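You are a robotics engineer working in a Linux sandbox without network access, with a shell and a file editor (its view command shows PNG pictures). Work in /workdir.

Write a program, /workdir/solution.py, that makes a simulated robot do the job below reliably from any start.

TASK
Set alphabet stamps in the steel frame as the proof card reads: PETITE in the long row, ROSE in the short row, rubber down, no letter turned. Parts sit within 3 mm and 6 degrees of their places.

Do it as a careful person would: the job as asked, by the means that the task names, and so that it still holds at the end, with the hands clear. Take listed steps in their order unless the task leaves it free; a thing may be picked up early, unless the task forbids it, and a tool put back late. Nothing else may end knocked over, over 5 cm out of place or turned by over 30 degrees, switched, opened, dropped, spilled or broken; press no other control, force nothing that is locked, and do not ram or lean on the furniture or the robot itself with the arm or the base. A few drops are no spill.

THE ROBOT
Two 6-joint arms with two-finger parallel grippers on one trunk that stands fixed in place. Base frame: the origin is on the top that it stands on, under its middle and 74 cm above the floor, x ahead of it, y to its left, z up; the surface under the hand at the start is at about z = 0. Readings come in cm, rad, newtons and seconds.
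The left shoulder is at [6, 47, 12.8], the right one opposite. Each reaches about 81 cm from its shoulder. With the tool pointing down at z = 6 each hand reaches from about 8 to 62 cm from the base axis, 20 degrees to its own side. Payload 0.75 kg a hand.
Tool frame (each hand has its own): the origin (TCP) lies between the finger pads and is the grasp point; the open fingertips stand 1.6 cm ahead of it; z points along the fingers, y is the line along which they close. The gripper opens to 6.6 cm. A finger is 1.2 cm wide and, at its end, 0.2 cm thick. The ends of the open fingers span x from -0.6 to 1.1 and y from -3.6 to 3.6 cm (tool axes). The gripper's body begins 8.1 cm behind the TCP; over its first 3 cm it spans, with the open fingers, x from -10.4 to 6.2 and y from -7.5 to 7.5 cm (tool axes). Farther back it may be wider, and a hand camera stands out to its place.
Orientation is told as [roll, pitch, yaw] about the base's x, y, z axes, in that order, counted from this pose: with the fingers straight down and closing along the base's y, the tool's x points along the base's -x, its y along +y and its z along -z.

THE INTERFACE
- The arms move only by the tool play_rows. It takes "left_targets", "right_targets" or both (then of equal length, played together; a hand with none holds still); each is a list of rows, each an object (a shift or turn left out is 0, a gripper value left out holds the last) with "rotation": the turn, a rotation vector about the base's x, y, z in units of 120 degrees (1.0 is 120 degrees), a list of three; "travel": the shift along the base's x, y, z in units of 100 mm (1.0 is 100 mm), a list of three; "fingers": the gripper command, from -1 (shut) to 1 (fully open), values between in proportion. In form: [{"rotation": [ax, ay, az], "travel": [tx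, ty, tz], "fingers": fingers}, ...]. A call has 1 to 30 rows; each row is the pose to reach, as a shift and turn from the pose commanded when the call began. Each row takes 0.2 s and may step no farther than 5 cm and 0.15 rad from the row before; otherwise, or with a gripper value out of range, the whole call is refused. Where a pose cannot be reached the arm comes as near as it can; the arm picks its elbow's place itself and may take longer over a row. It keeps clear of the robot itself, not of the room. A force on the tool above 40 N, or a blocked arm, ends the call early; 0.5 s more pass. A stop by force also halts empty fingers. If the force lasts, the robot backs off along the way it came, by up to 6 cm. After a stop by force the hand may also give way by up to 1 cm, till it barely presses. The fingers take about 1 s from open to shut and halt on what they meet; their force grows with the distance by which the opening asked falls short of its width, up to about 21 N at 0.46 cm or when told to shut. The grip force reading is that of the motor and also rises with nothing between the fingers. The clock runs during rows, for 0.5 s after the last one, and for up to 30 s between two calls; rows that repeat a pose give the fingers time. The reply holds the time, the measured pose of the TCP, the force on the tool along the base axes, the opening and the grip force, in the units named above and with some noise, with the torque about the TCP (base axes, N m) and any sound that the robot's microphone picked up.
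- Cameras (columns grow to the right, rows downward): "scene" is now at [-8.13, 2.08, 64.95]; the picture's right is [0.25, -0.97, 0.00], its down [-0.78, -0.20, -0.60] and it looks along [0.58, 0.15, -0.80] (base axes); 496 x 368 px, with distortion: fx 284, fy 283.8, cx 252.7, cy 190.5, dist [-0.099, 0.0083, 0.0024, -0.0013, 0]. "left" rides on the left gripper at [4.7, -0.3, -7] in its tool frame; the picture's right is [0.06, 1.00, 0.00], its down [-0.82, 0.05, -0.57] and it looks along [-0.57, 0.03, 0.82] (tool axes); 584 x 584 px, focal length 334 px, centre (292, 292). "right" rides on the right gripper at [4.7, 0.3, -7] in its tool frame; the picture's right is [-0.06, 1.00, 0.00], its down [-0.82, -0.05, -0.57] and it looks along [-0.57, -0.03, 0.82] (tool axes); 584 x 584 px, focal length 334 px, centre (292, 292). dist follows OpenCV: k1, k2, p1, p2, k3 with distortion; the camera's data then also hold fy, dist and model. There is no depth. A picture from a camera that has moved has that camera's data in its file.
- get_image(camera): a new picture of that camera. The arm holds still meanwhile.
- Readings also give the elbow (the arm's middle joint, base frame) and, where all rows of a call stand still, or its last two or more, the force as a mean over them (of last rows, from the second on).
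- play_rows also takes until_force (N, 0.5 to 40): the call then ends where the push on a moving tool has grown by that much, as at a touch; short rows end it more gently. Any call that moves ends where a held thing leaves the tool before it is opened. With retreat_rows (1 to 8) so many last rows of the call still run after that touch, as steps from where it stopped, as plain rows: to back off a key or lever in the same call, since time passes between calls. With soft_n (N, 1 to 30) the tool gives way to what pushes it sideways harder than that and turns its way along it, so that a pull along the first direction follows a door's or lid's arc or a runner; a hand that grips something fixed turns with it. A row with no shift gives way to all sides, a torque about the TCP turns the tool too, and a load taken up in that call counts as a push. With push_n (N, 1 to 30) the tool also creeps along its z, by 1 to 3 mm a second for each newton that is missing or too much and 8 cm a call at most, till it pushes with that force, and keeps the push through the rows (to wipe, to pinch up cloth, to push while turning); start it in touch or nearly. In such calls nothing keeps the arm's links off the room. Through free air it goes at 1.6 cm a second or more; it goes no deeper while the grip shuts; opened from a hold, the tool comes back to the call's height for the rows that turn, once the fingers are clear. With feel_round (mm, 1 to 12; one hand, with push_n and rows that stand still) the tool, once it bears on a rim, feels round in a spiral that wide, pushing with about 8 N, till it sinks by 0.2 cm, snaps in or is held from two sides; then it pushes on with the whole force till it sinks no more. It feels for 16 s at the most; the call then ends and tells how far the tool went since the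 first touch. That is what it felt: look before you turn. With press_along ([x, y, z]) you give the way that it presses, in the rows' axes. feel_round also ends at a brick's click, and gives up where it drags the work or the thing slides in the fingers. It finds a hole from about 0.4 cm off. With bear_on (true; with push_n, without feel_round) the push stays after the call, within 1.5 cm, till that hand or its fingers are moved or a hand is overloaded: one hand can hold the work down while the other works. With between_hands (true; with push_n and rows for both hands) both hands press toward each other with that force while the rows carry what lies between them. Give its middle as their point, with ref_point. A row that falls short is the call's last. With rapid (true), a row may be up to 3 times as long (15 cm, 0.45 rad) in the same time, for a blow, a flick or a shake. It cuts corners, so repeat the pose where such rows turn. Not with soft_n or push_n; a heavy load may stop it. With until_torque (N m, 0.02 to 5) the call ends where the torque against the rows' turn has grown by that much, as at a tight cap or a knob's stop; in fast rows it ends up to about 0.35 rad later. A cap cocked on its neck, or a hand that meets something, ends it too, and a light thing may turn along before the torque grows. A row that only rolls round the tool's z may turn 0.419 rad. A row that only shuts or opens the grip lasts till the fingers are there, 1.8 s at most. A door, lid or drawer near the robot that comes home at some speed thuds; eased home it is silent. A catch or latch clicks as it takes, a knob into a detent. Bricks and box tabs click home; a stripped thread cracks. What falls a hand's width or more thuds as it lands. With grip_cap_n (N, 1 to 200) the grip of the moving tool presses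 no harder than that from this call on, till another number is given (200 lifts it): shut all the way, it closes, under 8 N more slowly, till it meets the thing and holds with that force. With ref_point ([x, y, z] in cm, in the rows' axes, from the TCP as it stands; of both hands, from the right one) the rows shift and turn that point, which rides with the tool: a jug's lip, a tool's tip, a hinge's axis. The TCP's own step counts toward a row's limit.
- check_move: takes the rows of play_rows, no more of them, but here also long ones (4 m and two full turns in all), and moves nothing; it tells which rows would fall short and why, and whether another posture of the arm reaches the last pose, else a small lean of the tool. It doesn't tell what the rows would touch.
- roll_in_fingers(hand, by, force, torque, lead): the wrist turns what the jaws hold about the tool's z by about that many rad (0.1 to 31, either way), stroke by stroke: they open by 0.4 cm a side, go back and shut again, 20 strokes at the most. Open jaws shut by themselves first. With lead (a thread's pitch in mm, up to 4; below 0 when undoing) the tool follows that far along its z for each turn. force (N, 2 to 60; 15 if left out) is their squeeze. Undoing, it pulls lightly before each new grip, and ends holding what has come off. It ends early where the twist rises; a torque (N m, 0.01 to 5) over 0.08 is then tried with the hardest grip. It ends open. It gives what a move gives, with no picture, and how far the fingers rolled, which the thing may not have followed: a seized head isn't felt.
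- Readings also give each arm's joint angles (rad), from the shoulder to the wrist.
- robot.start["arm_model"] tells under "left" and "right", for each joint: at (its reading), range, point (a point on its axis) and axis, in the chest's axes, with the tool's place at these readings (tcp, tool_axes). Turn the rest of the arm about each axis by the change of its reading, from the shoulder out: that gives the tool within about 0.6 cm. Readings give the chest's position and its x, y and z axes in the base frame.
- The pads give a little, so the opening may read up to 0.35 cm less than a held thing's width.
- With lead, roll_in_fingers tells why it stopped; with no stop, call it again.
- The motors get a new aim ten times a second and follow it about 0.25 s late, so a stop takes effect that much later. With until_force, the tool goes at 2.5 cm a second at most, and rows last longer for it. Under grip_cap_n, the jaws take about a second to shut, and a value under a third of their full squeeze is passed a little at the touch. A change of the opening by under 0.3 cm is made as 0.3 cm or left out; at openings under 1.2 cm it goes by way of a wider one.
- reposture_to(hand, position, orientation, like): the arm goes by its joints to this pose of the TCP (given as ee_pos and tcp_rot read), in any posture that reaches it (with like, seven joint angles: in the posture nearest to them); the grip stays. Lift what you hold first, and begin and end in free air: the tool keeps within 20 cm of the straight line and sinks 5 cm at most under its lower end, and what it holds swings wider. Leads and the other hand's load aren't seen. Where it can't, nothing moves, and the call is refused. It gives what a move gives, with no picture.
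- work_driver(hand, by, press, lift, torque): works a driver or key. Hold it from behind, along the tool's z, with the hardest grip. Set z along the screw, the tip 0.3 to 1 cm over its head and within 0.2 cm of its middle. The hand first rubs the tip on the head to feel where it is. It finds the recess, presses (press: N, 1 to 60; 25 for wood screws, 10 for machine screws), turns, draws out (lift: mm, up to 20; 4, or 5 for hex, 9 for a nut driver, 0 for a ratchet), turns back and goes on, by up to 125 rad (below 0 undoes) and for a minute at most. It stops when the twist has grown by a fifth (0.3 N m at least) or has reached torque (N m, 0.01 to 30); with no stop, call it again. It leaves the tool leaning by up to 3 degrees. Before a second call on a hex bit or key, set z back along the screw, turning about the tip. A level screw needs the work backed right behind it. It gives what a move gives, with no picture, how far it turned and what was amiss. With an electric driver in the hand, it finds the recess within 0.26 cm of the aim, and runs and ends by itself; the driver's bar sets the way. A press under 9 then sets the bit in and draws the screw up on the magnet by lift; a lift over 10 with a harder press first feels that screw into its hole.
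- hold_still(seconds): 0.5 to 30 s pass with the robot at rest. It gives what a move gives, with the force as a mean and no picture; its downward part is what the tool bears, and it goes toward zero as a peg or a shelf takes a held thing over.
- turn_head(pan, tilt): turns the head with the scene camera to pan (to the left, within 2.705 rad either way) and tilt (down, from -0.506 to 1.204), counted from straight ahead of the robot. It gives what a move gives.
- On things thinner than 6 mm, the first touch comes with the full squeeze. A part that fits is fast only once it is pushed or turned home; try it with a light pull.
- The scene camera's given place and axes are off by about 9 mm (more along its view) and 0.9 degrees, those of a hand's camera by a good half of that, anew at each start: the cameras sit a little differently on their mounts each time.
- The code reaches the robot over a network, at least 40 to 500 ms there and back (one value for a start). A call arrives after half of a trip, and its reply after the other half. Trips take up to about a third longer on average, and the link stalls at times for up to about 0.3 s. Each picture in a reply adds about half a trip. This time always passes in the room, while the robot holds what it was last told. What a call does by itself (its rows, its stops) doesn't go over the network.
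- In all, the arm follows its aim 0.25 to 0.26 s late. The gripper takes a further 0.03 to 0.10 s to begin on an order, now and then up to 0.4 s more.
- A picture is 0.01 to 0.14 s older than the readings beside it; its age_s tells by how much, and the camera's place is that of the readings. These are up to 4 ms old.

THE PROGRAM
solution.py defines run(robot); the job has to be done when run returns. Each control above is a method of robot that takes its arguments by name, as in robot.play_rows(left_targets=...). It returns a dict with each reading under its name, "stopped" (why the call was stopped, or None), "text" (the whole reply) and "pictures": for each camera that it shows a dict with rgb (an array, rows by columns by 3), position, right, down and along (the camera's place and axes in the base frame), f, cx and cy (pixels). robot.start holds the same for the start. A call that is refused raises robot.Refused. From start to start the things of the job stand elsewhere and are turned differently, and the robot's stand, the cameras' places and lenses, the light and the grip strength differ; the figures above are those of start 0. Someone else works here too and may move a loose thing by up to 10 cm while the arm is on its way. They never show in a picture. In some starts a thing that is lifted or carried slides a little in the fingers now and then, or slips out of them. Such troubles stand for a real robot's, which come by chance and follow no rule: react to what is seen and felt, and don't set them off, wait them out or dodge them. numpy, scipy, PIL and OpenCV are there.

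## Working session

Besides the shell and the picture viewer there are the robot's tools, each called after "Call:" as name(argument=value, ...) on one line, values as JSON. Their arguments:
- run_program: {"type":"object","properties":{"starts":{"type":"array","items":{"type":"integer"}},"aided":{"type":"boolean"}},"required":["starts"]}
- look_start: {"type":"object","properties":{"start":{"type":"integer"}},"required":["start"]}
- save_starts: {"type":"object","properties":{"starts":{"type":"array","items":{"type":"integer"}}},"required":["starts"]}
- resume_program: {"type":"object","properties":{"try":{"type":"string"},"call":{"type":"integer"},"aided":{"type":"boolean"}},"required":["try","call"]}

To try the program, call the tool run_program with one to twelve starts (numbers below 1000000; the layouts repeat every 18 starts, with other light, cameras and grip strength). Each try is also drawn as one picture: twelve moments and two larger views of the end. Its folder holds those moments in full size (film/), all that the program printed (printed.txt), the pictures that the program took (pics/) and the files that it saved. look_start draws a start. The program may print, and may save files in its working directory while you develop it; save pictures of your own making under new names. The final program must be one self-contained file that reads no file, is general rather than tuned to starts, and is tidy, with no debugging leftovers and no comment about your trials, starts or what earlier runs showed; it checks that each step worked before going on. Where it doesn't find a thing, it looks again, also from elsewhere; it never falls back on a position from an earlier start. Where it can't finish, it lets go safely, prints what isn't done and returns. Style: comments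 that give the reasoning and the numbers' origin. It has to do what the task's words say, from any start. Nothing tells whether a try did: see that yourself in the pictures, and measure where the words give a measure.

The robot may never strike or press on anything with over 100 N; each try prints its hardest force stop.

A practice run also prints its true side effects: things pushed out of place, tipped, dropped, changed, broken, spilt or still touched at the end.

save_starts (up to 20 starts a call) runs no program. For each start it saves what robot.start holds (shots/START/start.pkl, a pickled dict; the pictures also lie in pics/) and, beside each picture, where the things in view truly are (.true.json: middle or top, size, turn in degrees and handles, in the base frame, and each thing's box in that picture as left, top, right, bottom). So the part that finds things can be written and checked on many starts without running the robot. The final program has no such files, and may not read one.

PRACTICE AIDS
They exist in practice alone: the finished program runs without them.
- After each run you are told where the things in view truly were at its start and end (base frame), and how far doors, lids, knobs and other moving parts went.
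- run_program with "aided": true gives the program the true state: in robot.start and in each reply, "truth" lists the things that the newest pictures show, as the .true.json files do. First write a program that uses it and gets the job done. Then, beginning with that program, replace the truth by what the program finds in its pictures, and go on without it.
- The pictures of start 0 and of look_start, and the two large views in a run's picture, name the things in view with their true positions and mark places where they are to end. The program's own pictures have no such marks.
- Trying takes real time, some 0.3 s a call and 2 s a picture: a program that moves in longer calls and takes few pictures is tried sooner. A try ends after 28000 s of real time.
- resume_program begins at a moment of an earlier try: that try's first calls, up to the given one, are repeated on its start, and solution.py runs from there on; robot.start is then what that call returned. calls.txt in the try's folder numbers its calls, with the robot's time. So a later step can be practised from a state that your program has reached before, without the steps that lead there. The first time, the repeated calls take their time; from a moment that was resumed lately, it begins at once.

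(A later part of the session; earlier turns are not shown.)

```bash
cd /workdir && wc -l src/*.py && cat src/85_plan.py
```

```text
    24 src/10_head.py
    87 src/20_things.py
   123 src/30_poses.py
   278 src/40_edges.py
    82 src/45_scene.py
   244 src/50_detect.py
    90 src/55_stray.py
   173 src/60_arm.py
   156 src/70_motion.py
    78 src/75_room.py
   155 src/80_bench.py
   155 src/85_plan.py
   214 src/90_survey.py
   379 src/95_job.py
  2238 total
# ---------------------------------------------------------------------------------------------
# Planning a stamp's way to its pocket
# ---------------------------------------------------------------------------------------------

# grip: the stamp's pose in the tool frame; gap: how far the fingers are open as they come down
Hold = namedtuple("Hold", "arm grip cost gap", defaults=[0.0, GRASP_GAP])
Rest = namedtuple("Rest", "pose cost gap", defaults=[0.0, GRASP_GAP])
Move = namedtuple("Move", "hold pose final cost")
LIFT = 7.0  # carries a stamp's foot over those in the frame
REGRASP_COST = 2.0  # the unit of all costs: half a regrasp is about as bad as a 40 degree lean


@lru_cache(None)
def grips():
    """Ways to hold a stamp by two sides, from its lettered end (pitch 0) round to its rubber.
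    2.2 cm deep the tips stay 8 mm over the rim; a hold nearer an end is for tight places."""
    found = []
    for side, pitch in product(range(4), (0, 15, 28, 40, 50, 70, 90, 110, 128, 140, 180)):
        choices = [(2.2, 0.0, 0.0)]  # depth from the lettered end, how far short of the axis, cost
        choices += [(1.3, 0.0, 0.5)] * (pitch < 30) + [(1.1, 0.4, 1.5)] * (30 < pitch < 100)
        choices += [(3.3, 0.0, 0.5)] * (pitch > 100) + [(3.4, 0.4, 1.5)] * (80 < pitch < 130)
        for (depth, short, cost), sign in product(choices, (1, -1) if 0 < pitch < 180 else (1,)):
            tool = (turn_z(side * np.pi / 2) @ shift(z=STAMP_HALF[2] - depth) @ turn_y(sign * np.radians(pitch))
                    @ shift(z=short) @ TOOL_DOWN @ shift(*-PINCH))
            found.append((inverse(tool), cost))
    return found


def free_spots(bench, stamp, goal):
    """Open, level spots for setting a stamp down: near its way, and by preference between the arms."""
    spots = grid(spaced((12, 46), 2), spaced((-30, 50), 2)).reshape(-1, 3)
    room = Obstacles(bench.boxes([stamp]) + bench.clutter + robot_boxes()).distances(spots).min(0)
    reach = np.array([np.linalg.norm(spots[:, :2] - shoulder[:2], axis=1) for shoulder in SHOULDERS.values()])
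    way = sum(np.linalg.norm(spots[:, :2] - pose[:2, 3], axis=1) for pose in (stamp.pose, goal))
    costs = 0.004 * way + 0.08 * np.maximum(8 - room, 0) + 0.1 * (reach.max(0) > 55)
    found = []
    for k in np.argsort(costs):
        if (len(found) < 12 and room[k] > 3.5 and 24 < reach[:, k].min() < 54
                and all(np.linalg.norm(spots[k, :2] - other.pose[:2, 3]) > 5 for other in found)):
            ground = bench.level_ground(*spots[k, :2], 3.0)
            if ground is not None:
                found.append(Rest(shift(*spots[k, :2], ground), costs[k]))
    return found


def resting_poses(spots):
    """Upright, on each side, or (at a price) on its head."""
    for (spot, cost, _), yaw in product(spots, np.arange(16) * np.pi / 8):
        standing, lying = (spot @ turn_z(yaw) @ shift(z=height) for height in STAMP_HALF[[2, 0]])
        yield Rest(standing, cost)
        yield Rest(standing @ turn_y(np.pi), cost + 1)
        for side in range(4):
            yield Rest(lying @ turn_y(np.pi / 2) @ turn_z(side * np.pi / 2), cost)


class Planner:
    """A* search over a chain rest - hold - rest - ... - hold - pocket.  Whether a hold works at a
    rest is only worked out when the search gets there."""

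    def __init__(self, arms, bench, stamp, pocket, barred):
        self.holds = [Hold(arm, grip, cost) for arm in arms for grip, cost in grips()]
        goal = seat(bench.frame, pocket)
        self.rests = [Rest(goal), *resting_poses(free_spots(bench, stamp, goal))]
        self.obstacles = bench.obstacles([stamp])
        # Fingers that close across a row pass outside the stamps that stand in it.
        self.beside_row = bench.obstacles([stamp] + [other for other in bench.stamps if other.pocket and other.pocket.y == pocket.y])
        self.frame = bench.frame
        self.barred = barred  # (arm, tool pose) pairs that have failed
        self.known = {}

    def room(self, tool, seated, gap=GRASP_GAP):
        return (self.beside_row if seated else self.obstacles).room(tool, gripper_points(gap))

    def strain(self, hold, rest, seated=False):
        """Cost of the lack of room and reach; infinite if the hold does not work there."""
        arm, pose, tool = hold.arm, rest.pose, rest.pose @ inverse(hold.grip)
        key = (arm.name, seated, rest.gap, (tool.round(2) + 0.0).tobytes())
            self.known[key] = np.inf
            lifted = shift(z=LIFT) @ tool
            if arm.reaches(tool, 0.1) and arm.reaches(lifted) and not any(
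                    other is arm and apart(failed, tool) < 1.5 and angle_between(failed, tool) < 0.15
                    for other, failed in self.barred):
                room = self.room(tool, seated, rest.gap)
                if room > 0 and self.room(shift(z=LIFT / 2) @ tool, seated, rest.gap) > 0:
                    self.known[key] = 1.5 * max(0, 1 - room) ** 3 + 0.3 * (not arm.reaches(lifted, 0.3))
            if seated:  # the camera guides best from the row's free side, over the frame
                toward = pose[:3, 0] * np.sign(pose[:3, 0] @ tool[:3, 0])
                blocked = self.obstacles.distance(shift(*PITCH * toward) @ pose) < 0
                self.known[key] += 0.3 * blocked + 0.01 * (7 + toward @ (pose - self.frame)[:3, 3])

    def search(self, holds, rests, start):
        """Nodes are numbered holds first, then rests, of which the pocket comes first."""
        count = len(holds)
        upward = np.array([rest.pose[2, :3] for rest in rests]).T
        lean = np.arccos(np.clip(-np.array([hold.grip[2, :3] for hold in holds]) @ upward, -1, 1))
        across_row = np.array([abs(hold.grip[1, 1]) > 0.9 for hold in holds])
        costs = np.where(lean < 1.08, 2 * lean ** 2, np.inf)  # flatter than that, the hand meets the table
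        costs[:, 0] = np.where((lean[:, 0] < 0.6) & across_row, 2 * costs[:, 0], np.inf)
        entry = [hold.cost + REGRASP_COST for hold in holds] + [rest.cost for rest in rests]
        finish = [min(cost + self.strain(hold, rests[0], True), REGRASP_COST) if cost < np.inf else REGRASP_COST
                  for hold, cost in zip(holds, costs[:, 0])]
        ahead = finish + [0.0] + [min(finish) + REGRASP_COST * (1 if z > 0.9 else 2) for z in upward[2, 1:]]
        heap, done = [(0.0, 0.0, True, (start,))], set()
        while heap:
            _, cost, checked, path = heappop(heap)
            node = path[-1]
            if node in done:
                continue
            if not checked:
                hold, rest = min(path[-2:]), max(path[-2:]) - count
                cost += self.strain(holds[hold], rests[rest], rest == 0)
                if cost < np.inf:
                    heappush(heap, (cost + ahead[node], cost, True, path))
            elif node == count:
                hold, rest = path[start >= count:][:2]
                return Move(holds[hold], rests[rest - count].pose, rest == node, cost)
            else:
                done.add(node)
                links, first = (costs[node], count) if node < count else (costs[:, node - count], 0)
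                for other in np.flatnonzero(links < np.inf).tolist():
                    if other + first not in done:
                        total = cost + links[other] + entry[other + first]
                        heappush(heap, (total + ahead[other + first], total, False, path + (other + first,)))
        return None

    def from_table(self, pose):
        """The first move for a stamp that stands or lies at this pose, or None.  Where the fingers
        cannot get square to a lying stamp, they come down askew, and turn it as they shut.  The last
        resort is to open them less."""
        skews = (0.0, 0.3, -0.3, 0.52, -0.52, 0.73, -0.73) if abs(pose[2, 2]) < 0.2 else (0.0,)
        for skew, gap in [(skew, GRASP_GAP + 3.2 * abs(skew)) for skew in skews] + [(0.0, 2.9)]:
            start = Rest(nudged(pose, [0, 0, skew, 0, 0, 0]), gap=gap)
            holds = [hold for hold in self.holds if not (skew and hold.cost)]
            move = self.search(holds, self.rests + [start], len(holds) + len(self.rests))
            if move:
                hold = Hold(move.hold.arm, move.hold.grip @ inverse(start.pose) @ pose, gap=start.gap)
                return move._replace(hold=hold, cost=move.cost + abs(skew))
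        return None

    def from_hand(self, hold):
        return self.search(self.holds + [hold], self.rests, len(self.holds))

    def anywhere(self, hold):
        """A move that only frees the hand, or None."""
        def lean(rest):
            return (rest.pose @ inverse(hold.grip))[2, 2] + 0.1 * rest.cost

        for rest in sorted(self.rests[1:], key=lean):
            if self.strain(hold, rest) < np.inf:
                return Move(hold, rest.pose, False, rest.cost)
        return None
```

```bash
cd /workdir && cat src/95_job.py
```

```text
# ---------------------------------------------------------------------------------------------
# Handling the stamps
# ---------------------------------------------------------------------------------------------

MOST_DELIVERIES = 5  # tries with one grip, before the stamp is put aside


def squared(grip):
    """How shutting fingers leave a stamp: midway between them, two sides flat against the pads."""
    sides = np.r_[grip[:3, :2].T, -grip[:3, :2].T]
    side = sides[np.argmax(sides[:, 1])]
    grip = nudged(grip, np.r_[unit(np.cross(side, [0, 1, 0])) * np.arccos(min(1.0, side[1])), 0, 0, 0], PINCH)
    return shift(y=-grip[1, 3]) @ grip


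class Typesetter(Surveyor):
    """Does the job step by step, choosing each step from what was last seen."""

    def __init__(self, robot):
        super().__init__(robot)
        self.held = None  # the stamp in the hand
        self.deliveries = 0  # how often it has been tried with this grip
        self.lost_at = None  # where a stamp went missing
        self.barred = []
        self.working_at = None  # the arm and tool pose of the present step
        self.attempts = dict.fromkeys(POCKETS, 0)
        self.searches = 0
        self.last_trouble = "a stamp is not to be found or not to be reached"

    @property
    def holder(self):
        return next(arm for arm in self.arms if arm.grip is not None)

    def planner(self, stamp, pocket):
        return Planner(self.arms, self.bench, stamp, pocket, self.barred)

    def approach(self, arm, tool, gap):
        """Go to where the camera overlooks the work that is to be done at this pose.
        Returns whether the robot allows both; if not, the pose is not planned again."""
        self.make_way(arm)
        if (arm.allows(self.route(arm, tool), gap)
                and self.travel(arm, self.vantages(arm, tool), None if self.held else FULL_GAP)):
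            self.working_at = arm, tool
            return True
        self.barred.append((arm, tool))
        return False

    def lose(self, stamp, place):
        if stamp in self.bench.stamps:
            self.bench.stamps.remove(stamp)
        self.held, self.lost_at = None, place[:3, 3]
        for arm in self.arms:
            arm.grip = None
        raise Trouble(f"the {stamp.letter} has gone missing")

    def pick(self, stamp, hold):
        arm, bench, grasp, planned = hold.arm, self.bench, inverse(hold.grip), stamp.pose
        fingers = gripper_points(hold.gap)

        def look_before_reaching():
            view = arm.look()
            if stamp not in bench.update(view):
                self.lose(stamp, planned)
            stamp.weigh(view, stamp.pose)
            if (stamp.pocket or apart(stamp.pose, planned) > 0.8 or angle_between(stamp.pose, planned) > 0.15
                    or bench.obstacles([stamp]).room(stamp.pose @ grasp, fingers) < -0.1):
                raise Trouble("the planned grasp no longer fits")

        look_before_reaching()
        hover = carry(planned, STAMP_CORNERS)[:, 2].max() - carry(planned @ grasp, fingers)[:, 2].min() + 1.0
        arm.set_gap(hold.gap)
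        arm.follow(self.route(arm, shift(z=hover) @ stamp.pose @ grasp))
        look_before_reaching()
        for _ in range(3):
            arm.move(stamp.pose @ grasp, 1.5)
            view = arm.look()
            fit = stamp.refit(view, [0.01, 0.01, 0.04, 0.25, 0.25, 0.3], bench.boxes([stamp]))
            if fit.share < 0.5:
                self.lose(stamp, planned)
            stamp.pose = fit.pose
            stamp.weigh(view, fit.pose)
            miss = step_between(hold.grip, inverse(arm.tool) @ stamp.pose)
            if np.all(np.abs(miss) < (0.03, 0.05, 0.03, 0.2, 0.15, 0.2)):
                break
        arm.set_gap(0.0)
        if not 1.8 < arm.gap < 2.5:  # a stamp reads 2.1, as the pads give
            arm.set_gap(hold.gap)
            self.barred.append(self.working_at)
            raise Trouble("the fingers did not get the stamp")
        bench.stamps.remove(stamp)
        self.deliveries = 0
        self.held, arm.grip = stamp, squared(inverse(arm.tool) @ stamp.pose)

    def study_grip(self, arm):
        """Find out how the stamp sits in the fingers.  Returns the view past it."""
        stamp, view = self.held, arm.look()
        if arm.gap < 1.5:
            self.lose(stamp, arm.tool)
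        close = view.relative_to(arm.tool)
        fit = stamp.refit(close, [0.02, 0.08, 0.01, 0.25, 0.1, 0.25], guess=arm.grip)
        if fit.share < 0.75:  # it may have slid along the pads and swung between them
            guesses = [nudged(arm.grip, [0, swing, 0, x, 0, z], PINCH) for swing, x, z in
                       product(np.arange(-1.6, 1.61, 0.2), (-0.5, 0, 0.5), (0, 0.5, 1.0, 1.5))]
            fits = [fit_edges(close, guess, stamp_edges(close, guess, stamp.letter), [0.01, 0.15, 0.01, 0.3, 0.02, 0.3],
                              reaches=(10, 6, 3)) for guess in guesses]
            fit = max([fit] + fits, key=lambda other: other.share)
        if fit.share < 0.5:
            raise Trouble("the stamp in the fingers cannot be made out")
        arm.grip = fit.pose
        letter, turn, score = read_letter(close, arm.grip)
        if face_detail(close, arm.grip) > 15 and score > 0.85:
            stamp.letter, arm.grip = letter, arm.grip @ turn_z(turn % np.pi if letter in REVERSIBLE else turn)
        stamp.weigh(close, arm.grip)
        if stamp.right_way < 0:
            stamp.right_way, arm.grip = -stamp.right_way, arm.grip @ turn_z(np.pi)
        stamp.pose = arm.tool @ arm.grip
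        view.hide(carry(stamp.pose, STAMP_CORNERS))
        return view

    def turn_to_light(self, arm):
        """While it is doubtful which way round a held I or O is, look at it under other light."""
        start = arm.raised(arm.tool, 14)
        joints = arm.joints_for(start)
        for spin in np.array([0.5, 1, 1.5, 1.75, 1.25, 0.75, 0.25]) * np.pi:
            if self.held.letter not in REVERSIBLE or self.held.right_way > 12 or abs(arm.grip[1, 1]) < 0.9 or arm.grip[2, 2] > -0.8:
                return
            goal = arm.tool_at(np.r_[joints[:5], np.clip(wrapped(joints[5] + spin), -2.8, 2.8)])
            if self.bench.obstacles().room(goal, moving_points(arm)) > 1 and self.travel(arm, [goal]):
                self.study_grip(arm)

    def check_grip(self, arm):
        """Near other stamps the held one's far edges cannot be told from theirs, so only its
        lettered end is watched, and any slip sends the hand back up.  Returns the view past it."""
        view = arm.look()
        close = view.relative_to(arm.tool)
        edges = face_edges(self.held.letter) if face_detail(close, arm.grip) > 15 else stamp_edges(close, arm.grip)
        fit = fit_edges(close, arm.grip, edges, [0.01, 0.03, 0.01, 0.1, 0.03, 0.1], PINCH)
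        pixels = [close.project(carry(grip, edges.points)) for grip in (arm.grip, fit.pose)]
        if arm.gap < 1.5 or fit.share < 0.5 or np.linalg.norm(pixels[1] - pixels[0], axis=1).mean() > 2:
            raise Trouble("the stamp has moved in the fingers")  # two pixels are 0.6 mm there
        view.hide(carry(arm.tool @ arm.grip, STAMP_CORNERS))
        return view

    def release(self, arm, place):
        """Let go, rise, and look at the stamp where it was left."""
        stamp, tool = self.held, arm.tool
        arm.set_gap(GRASP_GAP)
        self.held, arm.grip, stamp.pose, stamp.detail = None, None, place, 0
        self.bench.stamps.append(stamp)
        arm.move(shift(z=LIFT) @ tool, 2.0)
        self.travel(arm, self.vantages(arm, tool), FULL_GAP)
        if stamp not in self.bench.update(arm.look()):
            self.lose(stamp, place)

    def lower(self, arm, place):
        """Put the stamp down softly.  Where friction holds the arm up, it is asked for that much more."""
        goal = shift(z=-0.1) @ place @ inverse(arm.grip)
        arm.move(goal, 0.4)
        short = arm.tool[2, 3] - goal[2, 3]
        if short > 0.25:
            arm.move(shift(z=-min(short, 0.5)) @ goal, 0.4)
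        self.release(arm, place)

    def set_down(self, arm, place):
        arm.follow(self.route(arm, shift(z=1.0) @ place @ inverse(arm.grip)))
        self.check_grip(arm)
        self.lower(arm, place)

    def put_aside(self, arm):
        """Free the hand of a stamp that cannot be delivered: lower it onto a free spot as it hangs."""
        obstacles, corners = self.bench.obstacles(), carry(TOOL_DOWN @ arm.grip, STAMP_CORNERS)
        height = max(-corners[:, 2].min(), PINCH[2] + 0.3)
        for spot, yaw in product(free_spots(self.bench, self.held, arm.tool), np.arange(8) * np.pi / 4):
            tool = spot.pose @ turn_z(yaw) @ shift(z=height) @ TOOL_DOWN
            if (arm.reaches(tool, 0.1) and obstacles.room(tool, gripper_points(GRASP_GAP)) > 0
                    and self.travel(arm, [shift(z=2) @ tool])):
                self.lower(arm, tool @ arm.grip)
                return
        raise Trouble("there is no room to set the stamp down")

    def insert(self, arm, place):
        """Lower the stamp in steps.  The arm is soft (1 N a mm), so a stamp that lands on the rim
        only stays behind; it is then lifted and tried again, later a little to each side."""
        bench = self.bench
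        in_frame = inverse(bench.frame) @ place

        def tool_for(x, y, height):
            return shift(*-arm.drift) @ bench.frame @ in_frame @ shift(x, y, height) @ inverse(arm.grip)

        def foot():
            view = self.check_grip(arm)
            fit = fit_edges(view, bench.frame, frame_edges(view, bench.frame), [0.003] * 3 + [0.04] * 3,
                            place[:3, 3], bench.boxes())
            if fit.share < 0.3:  # the hand's shadow can take half of the edges
                raise Trouble("the frame is not under the hand")
            bench.move_frame(fit.pose)
            return carry(inverse(bench.frame @ in_frame) @ arm.tool @ arm.grip, [0, 0, -STAMP_HALF[2]]) + [0, 0, STAMP_HALF[2]]

        def goes_in(x, y):
            arm.move(tool_for(x, y, 2.0), 0.6)  # the rim is 1.6 above the pocket's floor
            miss = foot() - (x, y, 2.0)
            if miss[2] > 0.9:
                self.lost_at, self.deliveries = place[:3, 3], MOST_DELIVERIES
                raise Trouble("something lies over the pocket")
            arm.drift += 0.5 * bench.frame[:3, :3] @ in_frame[:3, :3] @ np.clip(miss, -0.2, 0.2)
            if np.abs(miss[:2]).max() > 0.12:
                return False
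            for height in (1.0, 0.4):
                arm.move(tool_for(x, y, height), 0.6)
                if foot()[2] > height + 0.35:
                    return False
            return True

        arm.follow(self.route(arm, tool_for(0, 0, 3.4)))
        for x, y in ((0, 0), (0, 0), (0.1, 0), (-0.1, 0), (0, 0.1), (0, -0.1)):
            foot()
            if goes_in(x, y):
                arm.move(tool_for(x, y, -0.05), 0.6)
                self.release(arm, bench.frame @ in_frame)
                return
            arm.move(tool_for(0, 0, 3.2), 1.0)
        self.barred.append(self.working_at)
        raise Trouble("the stamp does not go in")

    def deliver(self, arm):
        """Take the held stamp to its pocket, or to the next stop on its way there."""
        bench, stamp = self.bench, self.held
        if arm.tool[2, 3] < 9:
            arm.move(shift(z=LIFT) @ arm.tool, 2.5)
        self.study_grip(arm)
        self.turn_to_light(arm)
        move, pocket = None, POCKETS[0]
        for candidate in bench.open_pockets():
            if not move and stamp.letter in (None, candidate.letter) and bench.is_free(seat(bench.frame, candidate), stamp):
                pocket = candidate
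                move = self.planner(stamp, pocket).from_hand(Hold(arm, arm.grip))
        # Another grasp gives a better look at a letter that is still in doubt.
        doubt = stamp.letter is None or (stamp.letter in REVERSIBLE and stamp.right_way < 10 and self.attempts[pocket] < 3)
        if not move or (move.final and doubt):
            move = self.planner(stamp, pocket).anywhere(Hold(arm, arm.grip))
        if not move:
            raise Trouble("there is no room to set the stamp down")
        place = move.pose
        if not self.approach(arm, place @ inverse(arm.grip), GRASP_GAP):
            raise Trouble("the arm may not go there")
        view = self.study_grip(arm)
        if move.final:
            in_frame = inverse(bench.frame) @ place
            self.sight_frame(view, place[:3, 3])
            place = bench.frame @ in_frame
        bench.update(view)
        if (not bench.is_free(place, stamp) or (move.final and pocket not in bench.open_pockets())
                or angle_between(arm.grip, move.hold.grip) > 0.1
                or self.planner(stamp, pocket).room(place @ inverse(arm.grip), move.final) < -0.1):
            raise Trouble("the planned place no longer fits")
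        (self.insert if move.final else self.set_down)(arm, place)

    def fetch(self):
        """Pick up a stamp for the first pocket that one can be brought to.  False if there is none."""
        bench = self.bench
        # A stamp takes up to three grasps; after that the other pockets have their turn.
        for pocket in sorted(bench.open_pockets(), key=lambda pocket: self.attempts[pocket] // 4):
            # Where the letter is not to be seen, a stamp that hides its own is the best bet.
            letter = pocket.letter if any(stamp.letter == pocket.letter for stamp in bench.loose_stamps()) else None
            stamps = [stamp for stamp in bench.loose_stamps()
                      if stamp.letter == letter and bench.is_free(seat(bench.frame, pocket), stamp)]
            while stamps:
                moves = {stamp: self.planner(stamp, pocket).from_table(stamp.pose) for stamp in stamps}
                stamps = sorted(filter(moves.get, stamps), key=lambda stamp: moves[stamp].cost)
                for stamp in stamps[:1]:
                    hold = moves[stamp].hold
                    if self.approach(hold.arm, stamp.pose @ inverse(hold.grip), hold.gap):
                        self.attempts[pocket] += 1
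                        self.pick(stamp, hold)
                        return True
        return False

    def search_near(self, point):
        """A stamp is moved by 10 cm at most, and a dropped one seldom tumbles farther."""
        places = grid(spaced((-12, 12), 3), spaced((-12, 12), 3), STAMP_HALF[2]).reshape(-1, 3)
        places = places[np.linalg.norm(places[:, :2], axis=1) < 13] + [*point[:2], 0]
        self.look_round(places, 0.0)
        self.search_closely(np.r_[point[:2], RIM_Z])

    def search_closely(self, point):
        arm = self.nearest_arms(point)[0]
        views = [arm.view(picture, FULL_GAP) for picture in self.look_from_all_sides(arm, point)]
        for view in views:
            self.bench.update(view)
        if len(views) > 1:
            self.bench.add_strays(views, point)

    def search_table(self):
        self.searches += 1
        self.barred.clear()
        self.overview()
        self.look_round(self.table_places(), (0.0, 1.6, -1.6)[self.searches % 3])
        self.search_closely(carry(self.bench.frame, [(-8, 0, 8)[self.searches % 3], 0, RIM_Z]))

    def proofread(self):
        """Whether fresh pictures show every pocket properly filled."""
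        bench, seated = self.bench, set()
        middle = carry(bench.frame, [0, 0, 2 * STAMP_HALF[2]])
        for spin, arm in product((0.0, 1.6), self.nearest_arms(middle)):
            picture = self.look_down(arm, middle, 20, spin, 0.3)
            if picture:
                view = arm.view(picture, arm.gap)
                self.sight_frame(view, middle)
                seated.update(bench.seated_stamps(view))
                bench.update(view)
            if len(seated) == len(POCKETS):
                return True
        for stamp in set(bench.stamps) - seated:
            stamp.pocket = None
        return False

    def recover(self):
        """Get a halted arm going again, and do not plan the pose at which it was halted."""
        if self.working_at and self.working_at[0].aim is None:
            self.barred.append(self.working_at)
        self.working_at = None
        for arm in self.arms:
            if arm.aim is None:
                arm.take_aim(4)

    def step(self):
        """Do what is most pressing.  Returns whether the job is done."""
        bench = self.bench
        self.recover()
        unread = [stamp for stamp in bench.stamps if stamp.letter is None and stamp.lying and stamp.inspections < 2]
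        if not bench.stamps:
            self.overview()
            self.calibrate()
        elif self.held:
            self.deliveries += 1
            (self.deliver if self.deliveries <= MOST_DELIVERIES else self.put_aside)(self.holder)
        elif self.lost_at is not None:
            point, self.lost_at = self.lost_at, None
            self.search_near(point)
        elif not bench.open_pockets():
            return self.proofread()
        elif unread:
            self.inspect(unread[0])
        elif not self.fetch():
            self.search_table()
        return False

    def withdraw(self):
        """Put down what is held and get both hands clear.  Returns True when that is done."""
        self.recover()
        if self.held:
            self.put_aside(self.holder)
        self.make_way(None)
        return True

    def attempt(self, action):
        try:
            return action()
        except (Trouble, self.robot.Refused) as trouble:
            self.last_trouble = trouble
            return False


def run(robot):
    job, done = Typesetter(robot), False
    for _ in range(120):  # ten stamps take about 30 steps
        done = job.attempt(job.step)
        if done or job.searches > 3:
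            break
    clear = any(job.attempt(job.withdraw) for _ in range(4))
    if done:
        print("PETITE and ROSE are set.")
    else:
        missing = job.bench.open_pockets()
        rows = ["".join("_" if pocket in missing else pocket.letter for pocket in POCKETS if pocket.y == y)
                for _, y in ROWS]
        print(f"Not done: the rows read {' and '.join(rows)}.  Last trouble: {job.last_trouble}.")
    if not clear:
        print("The arms could not be parked.")
```

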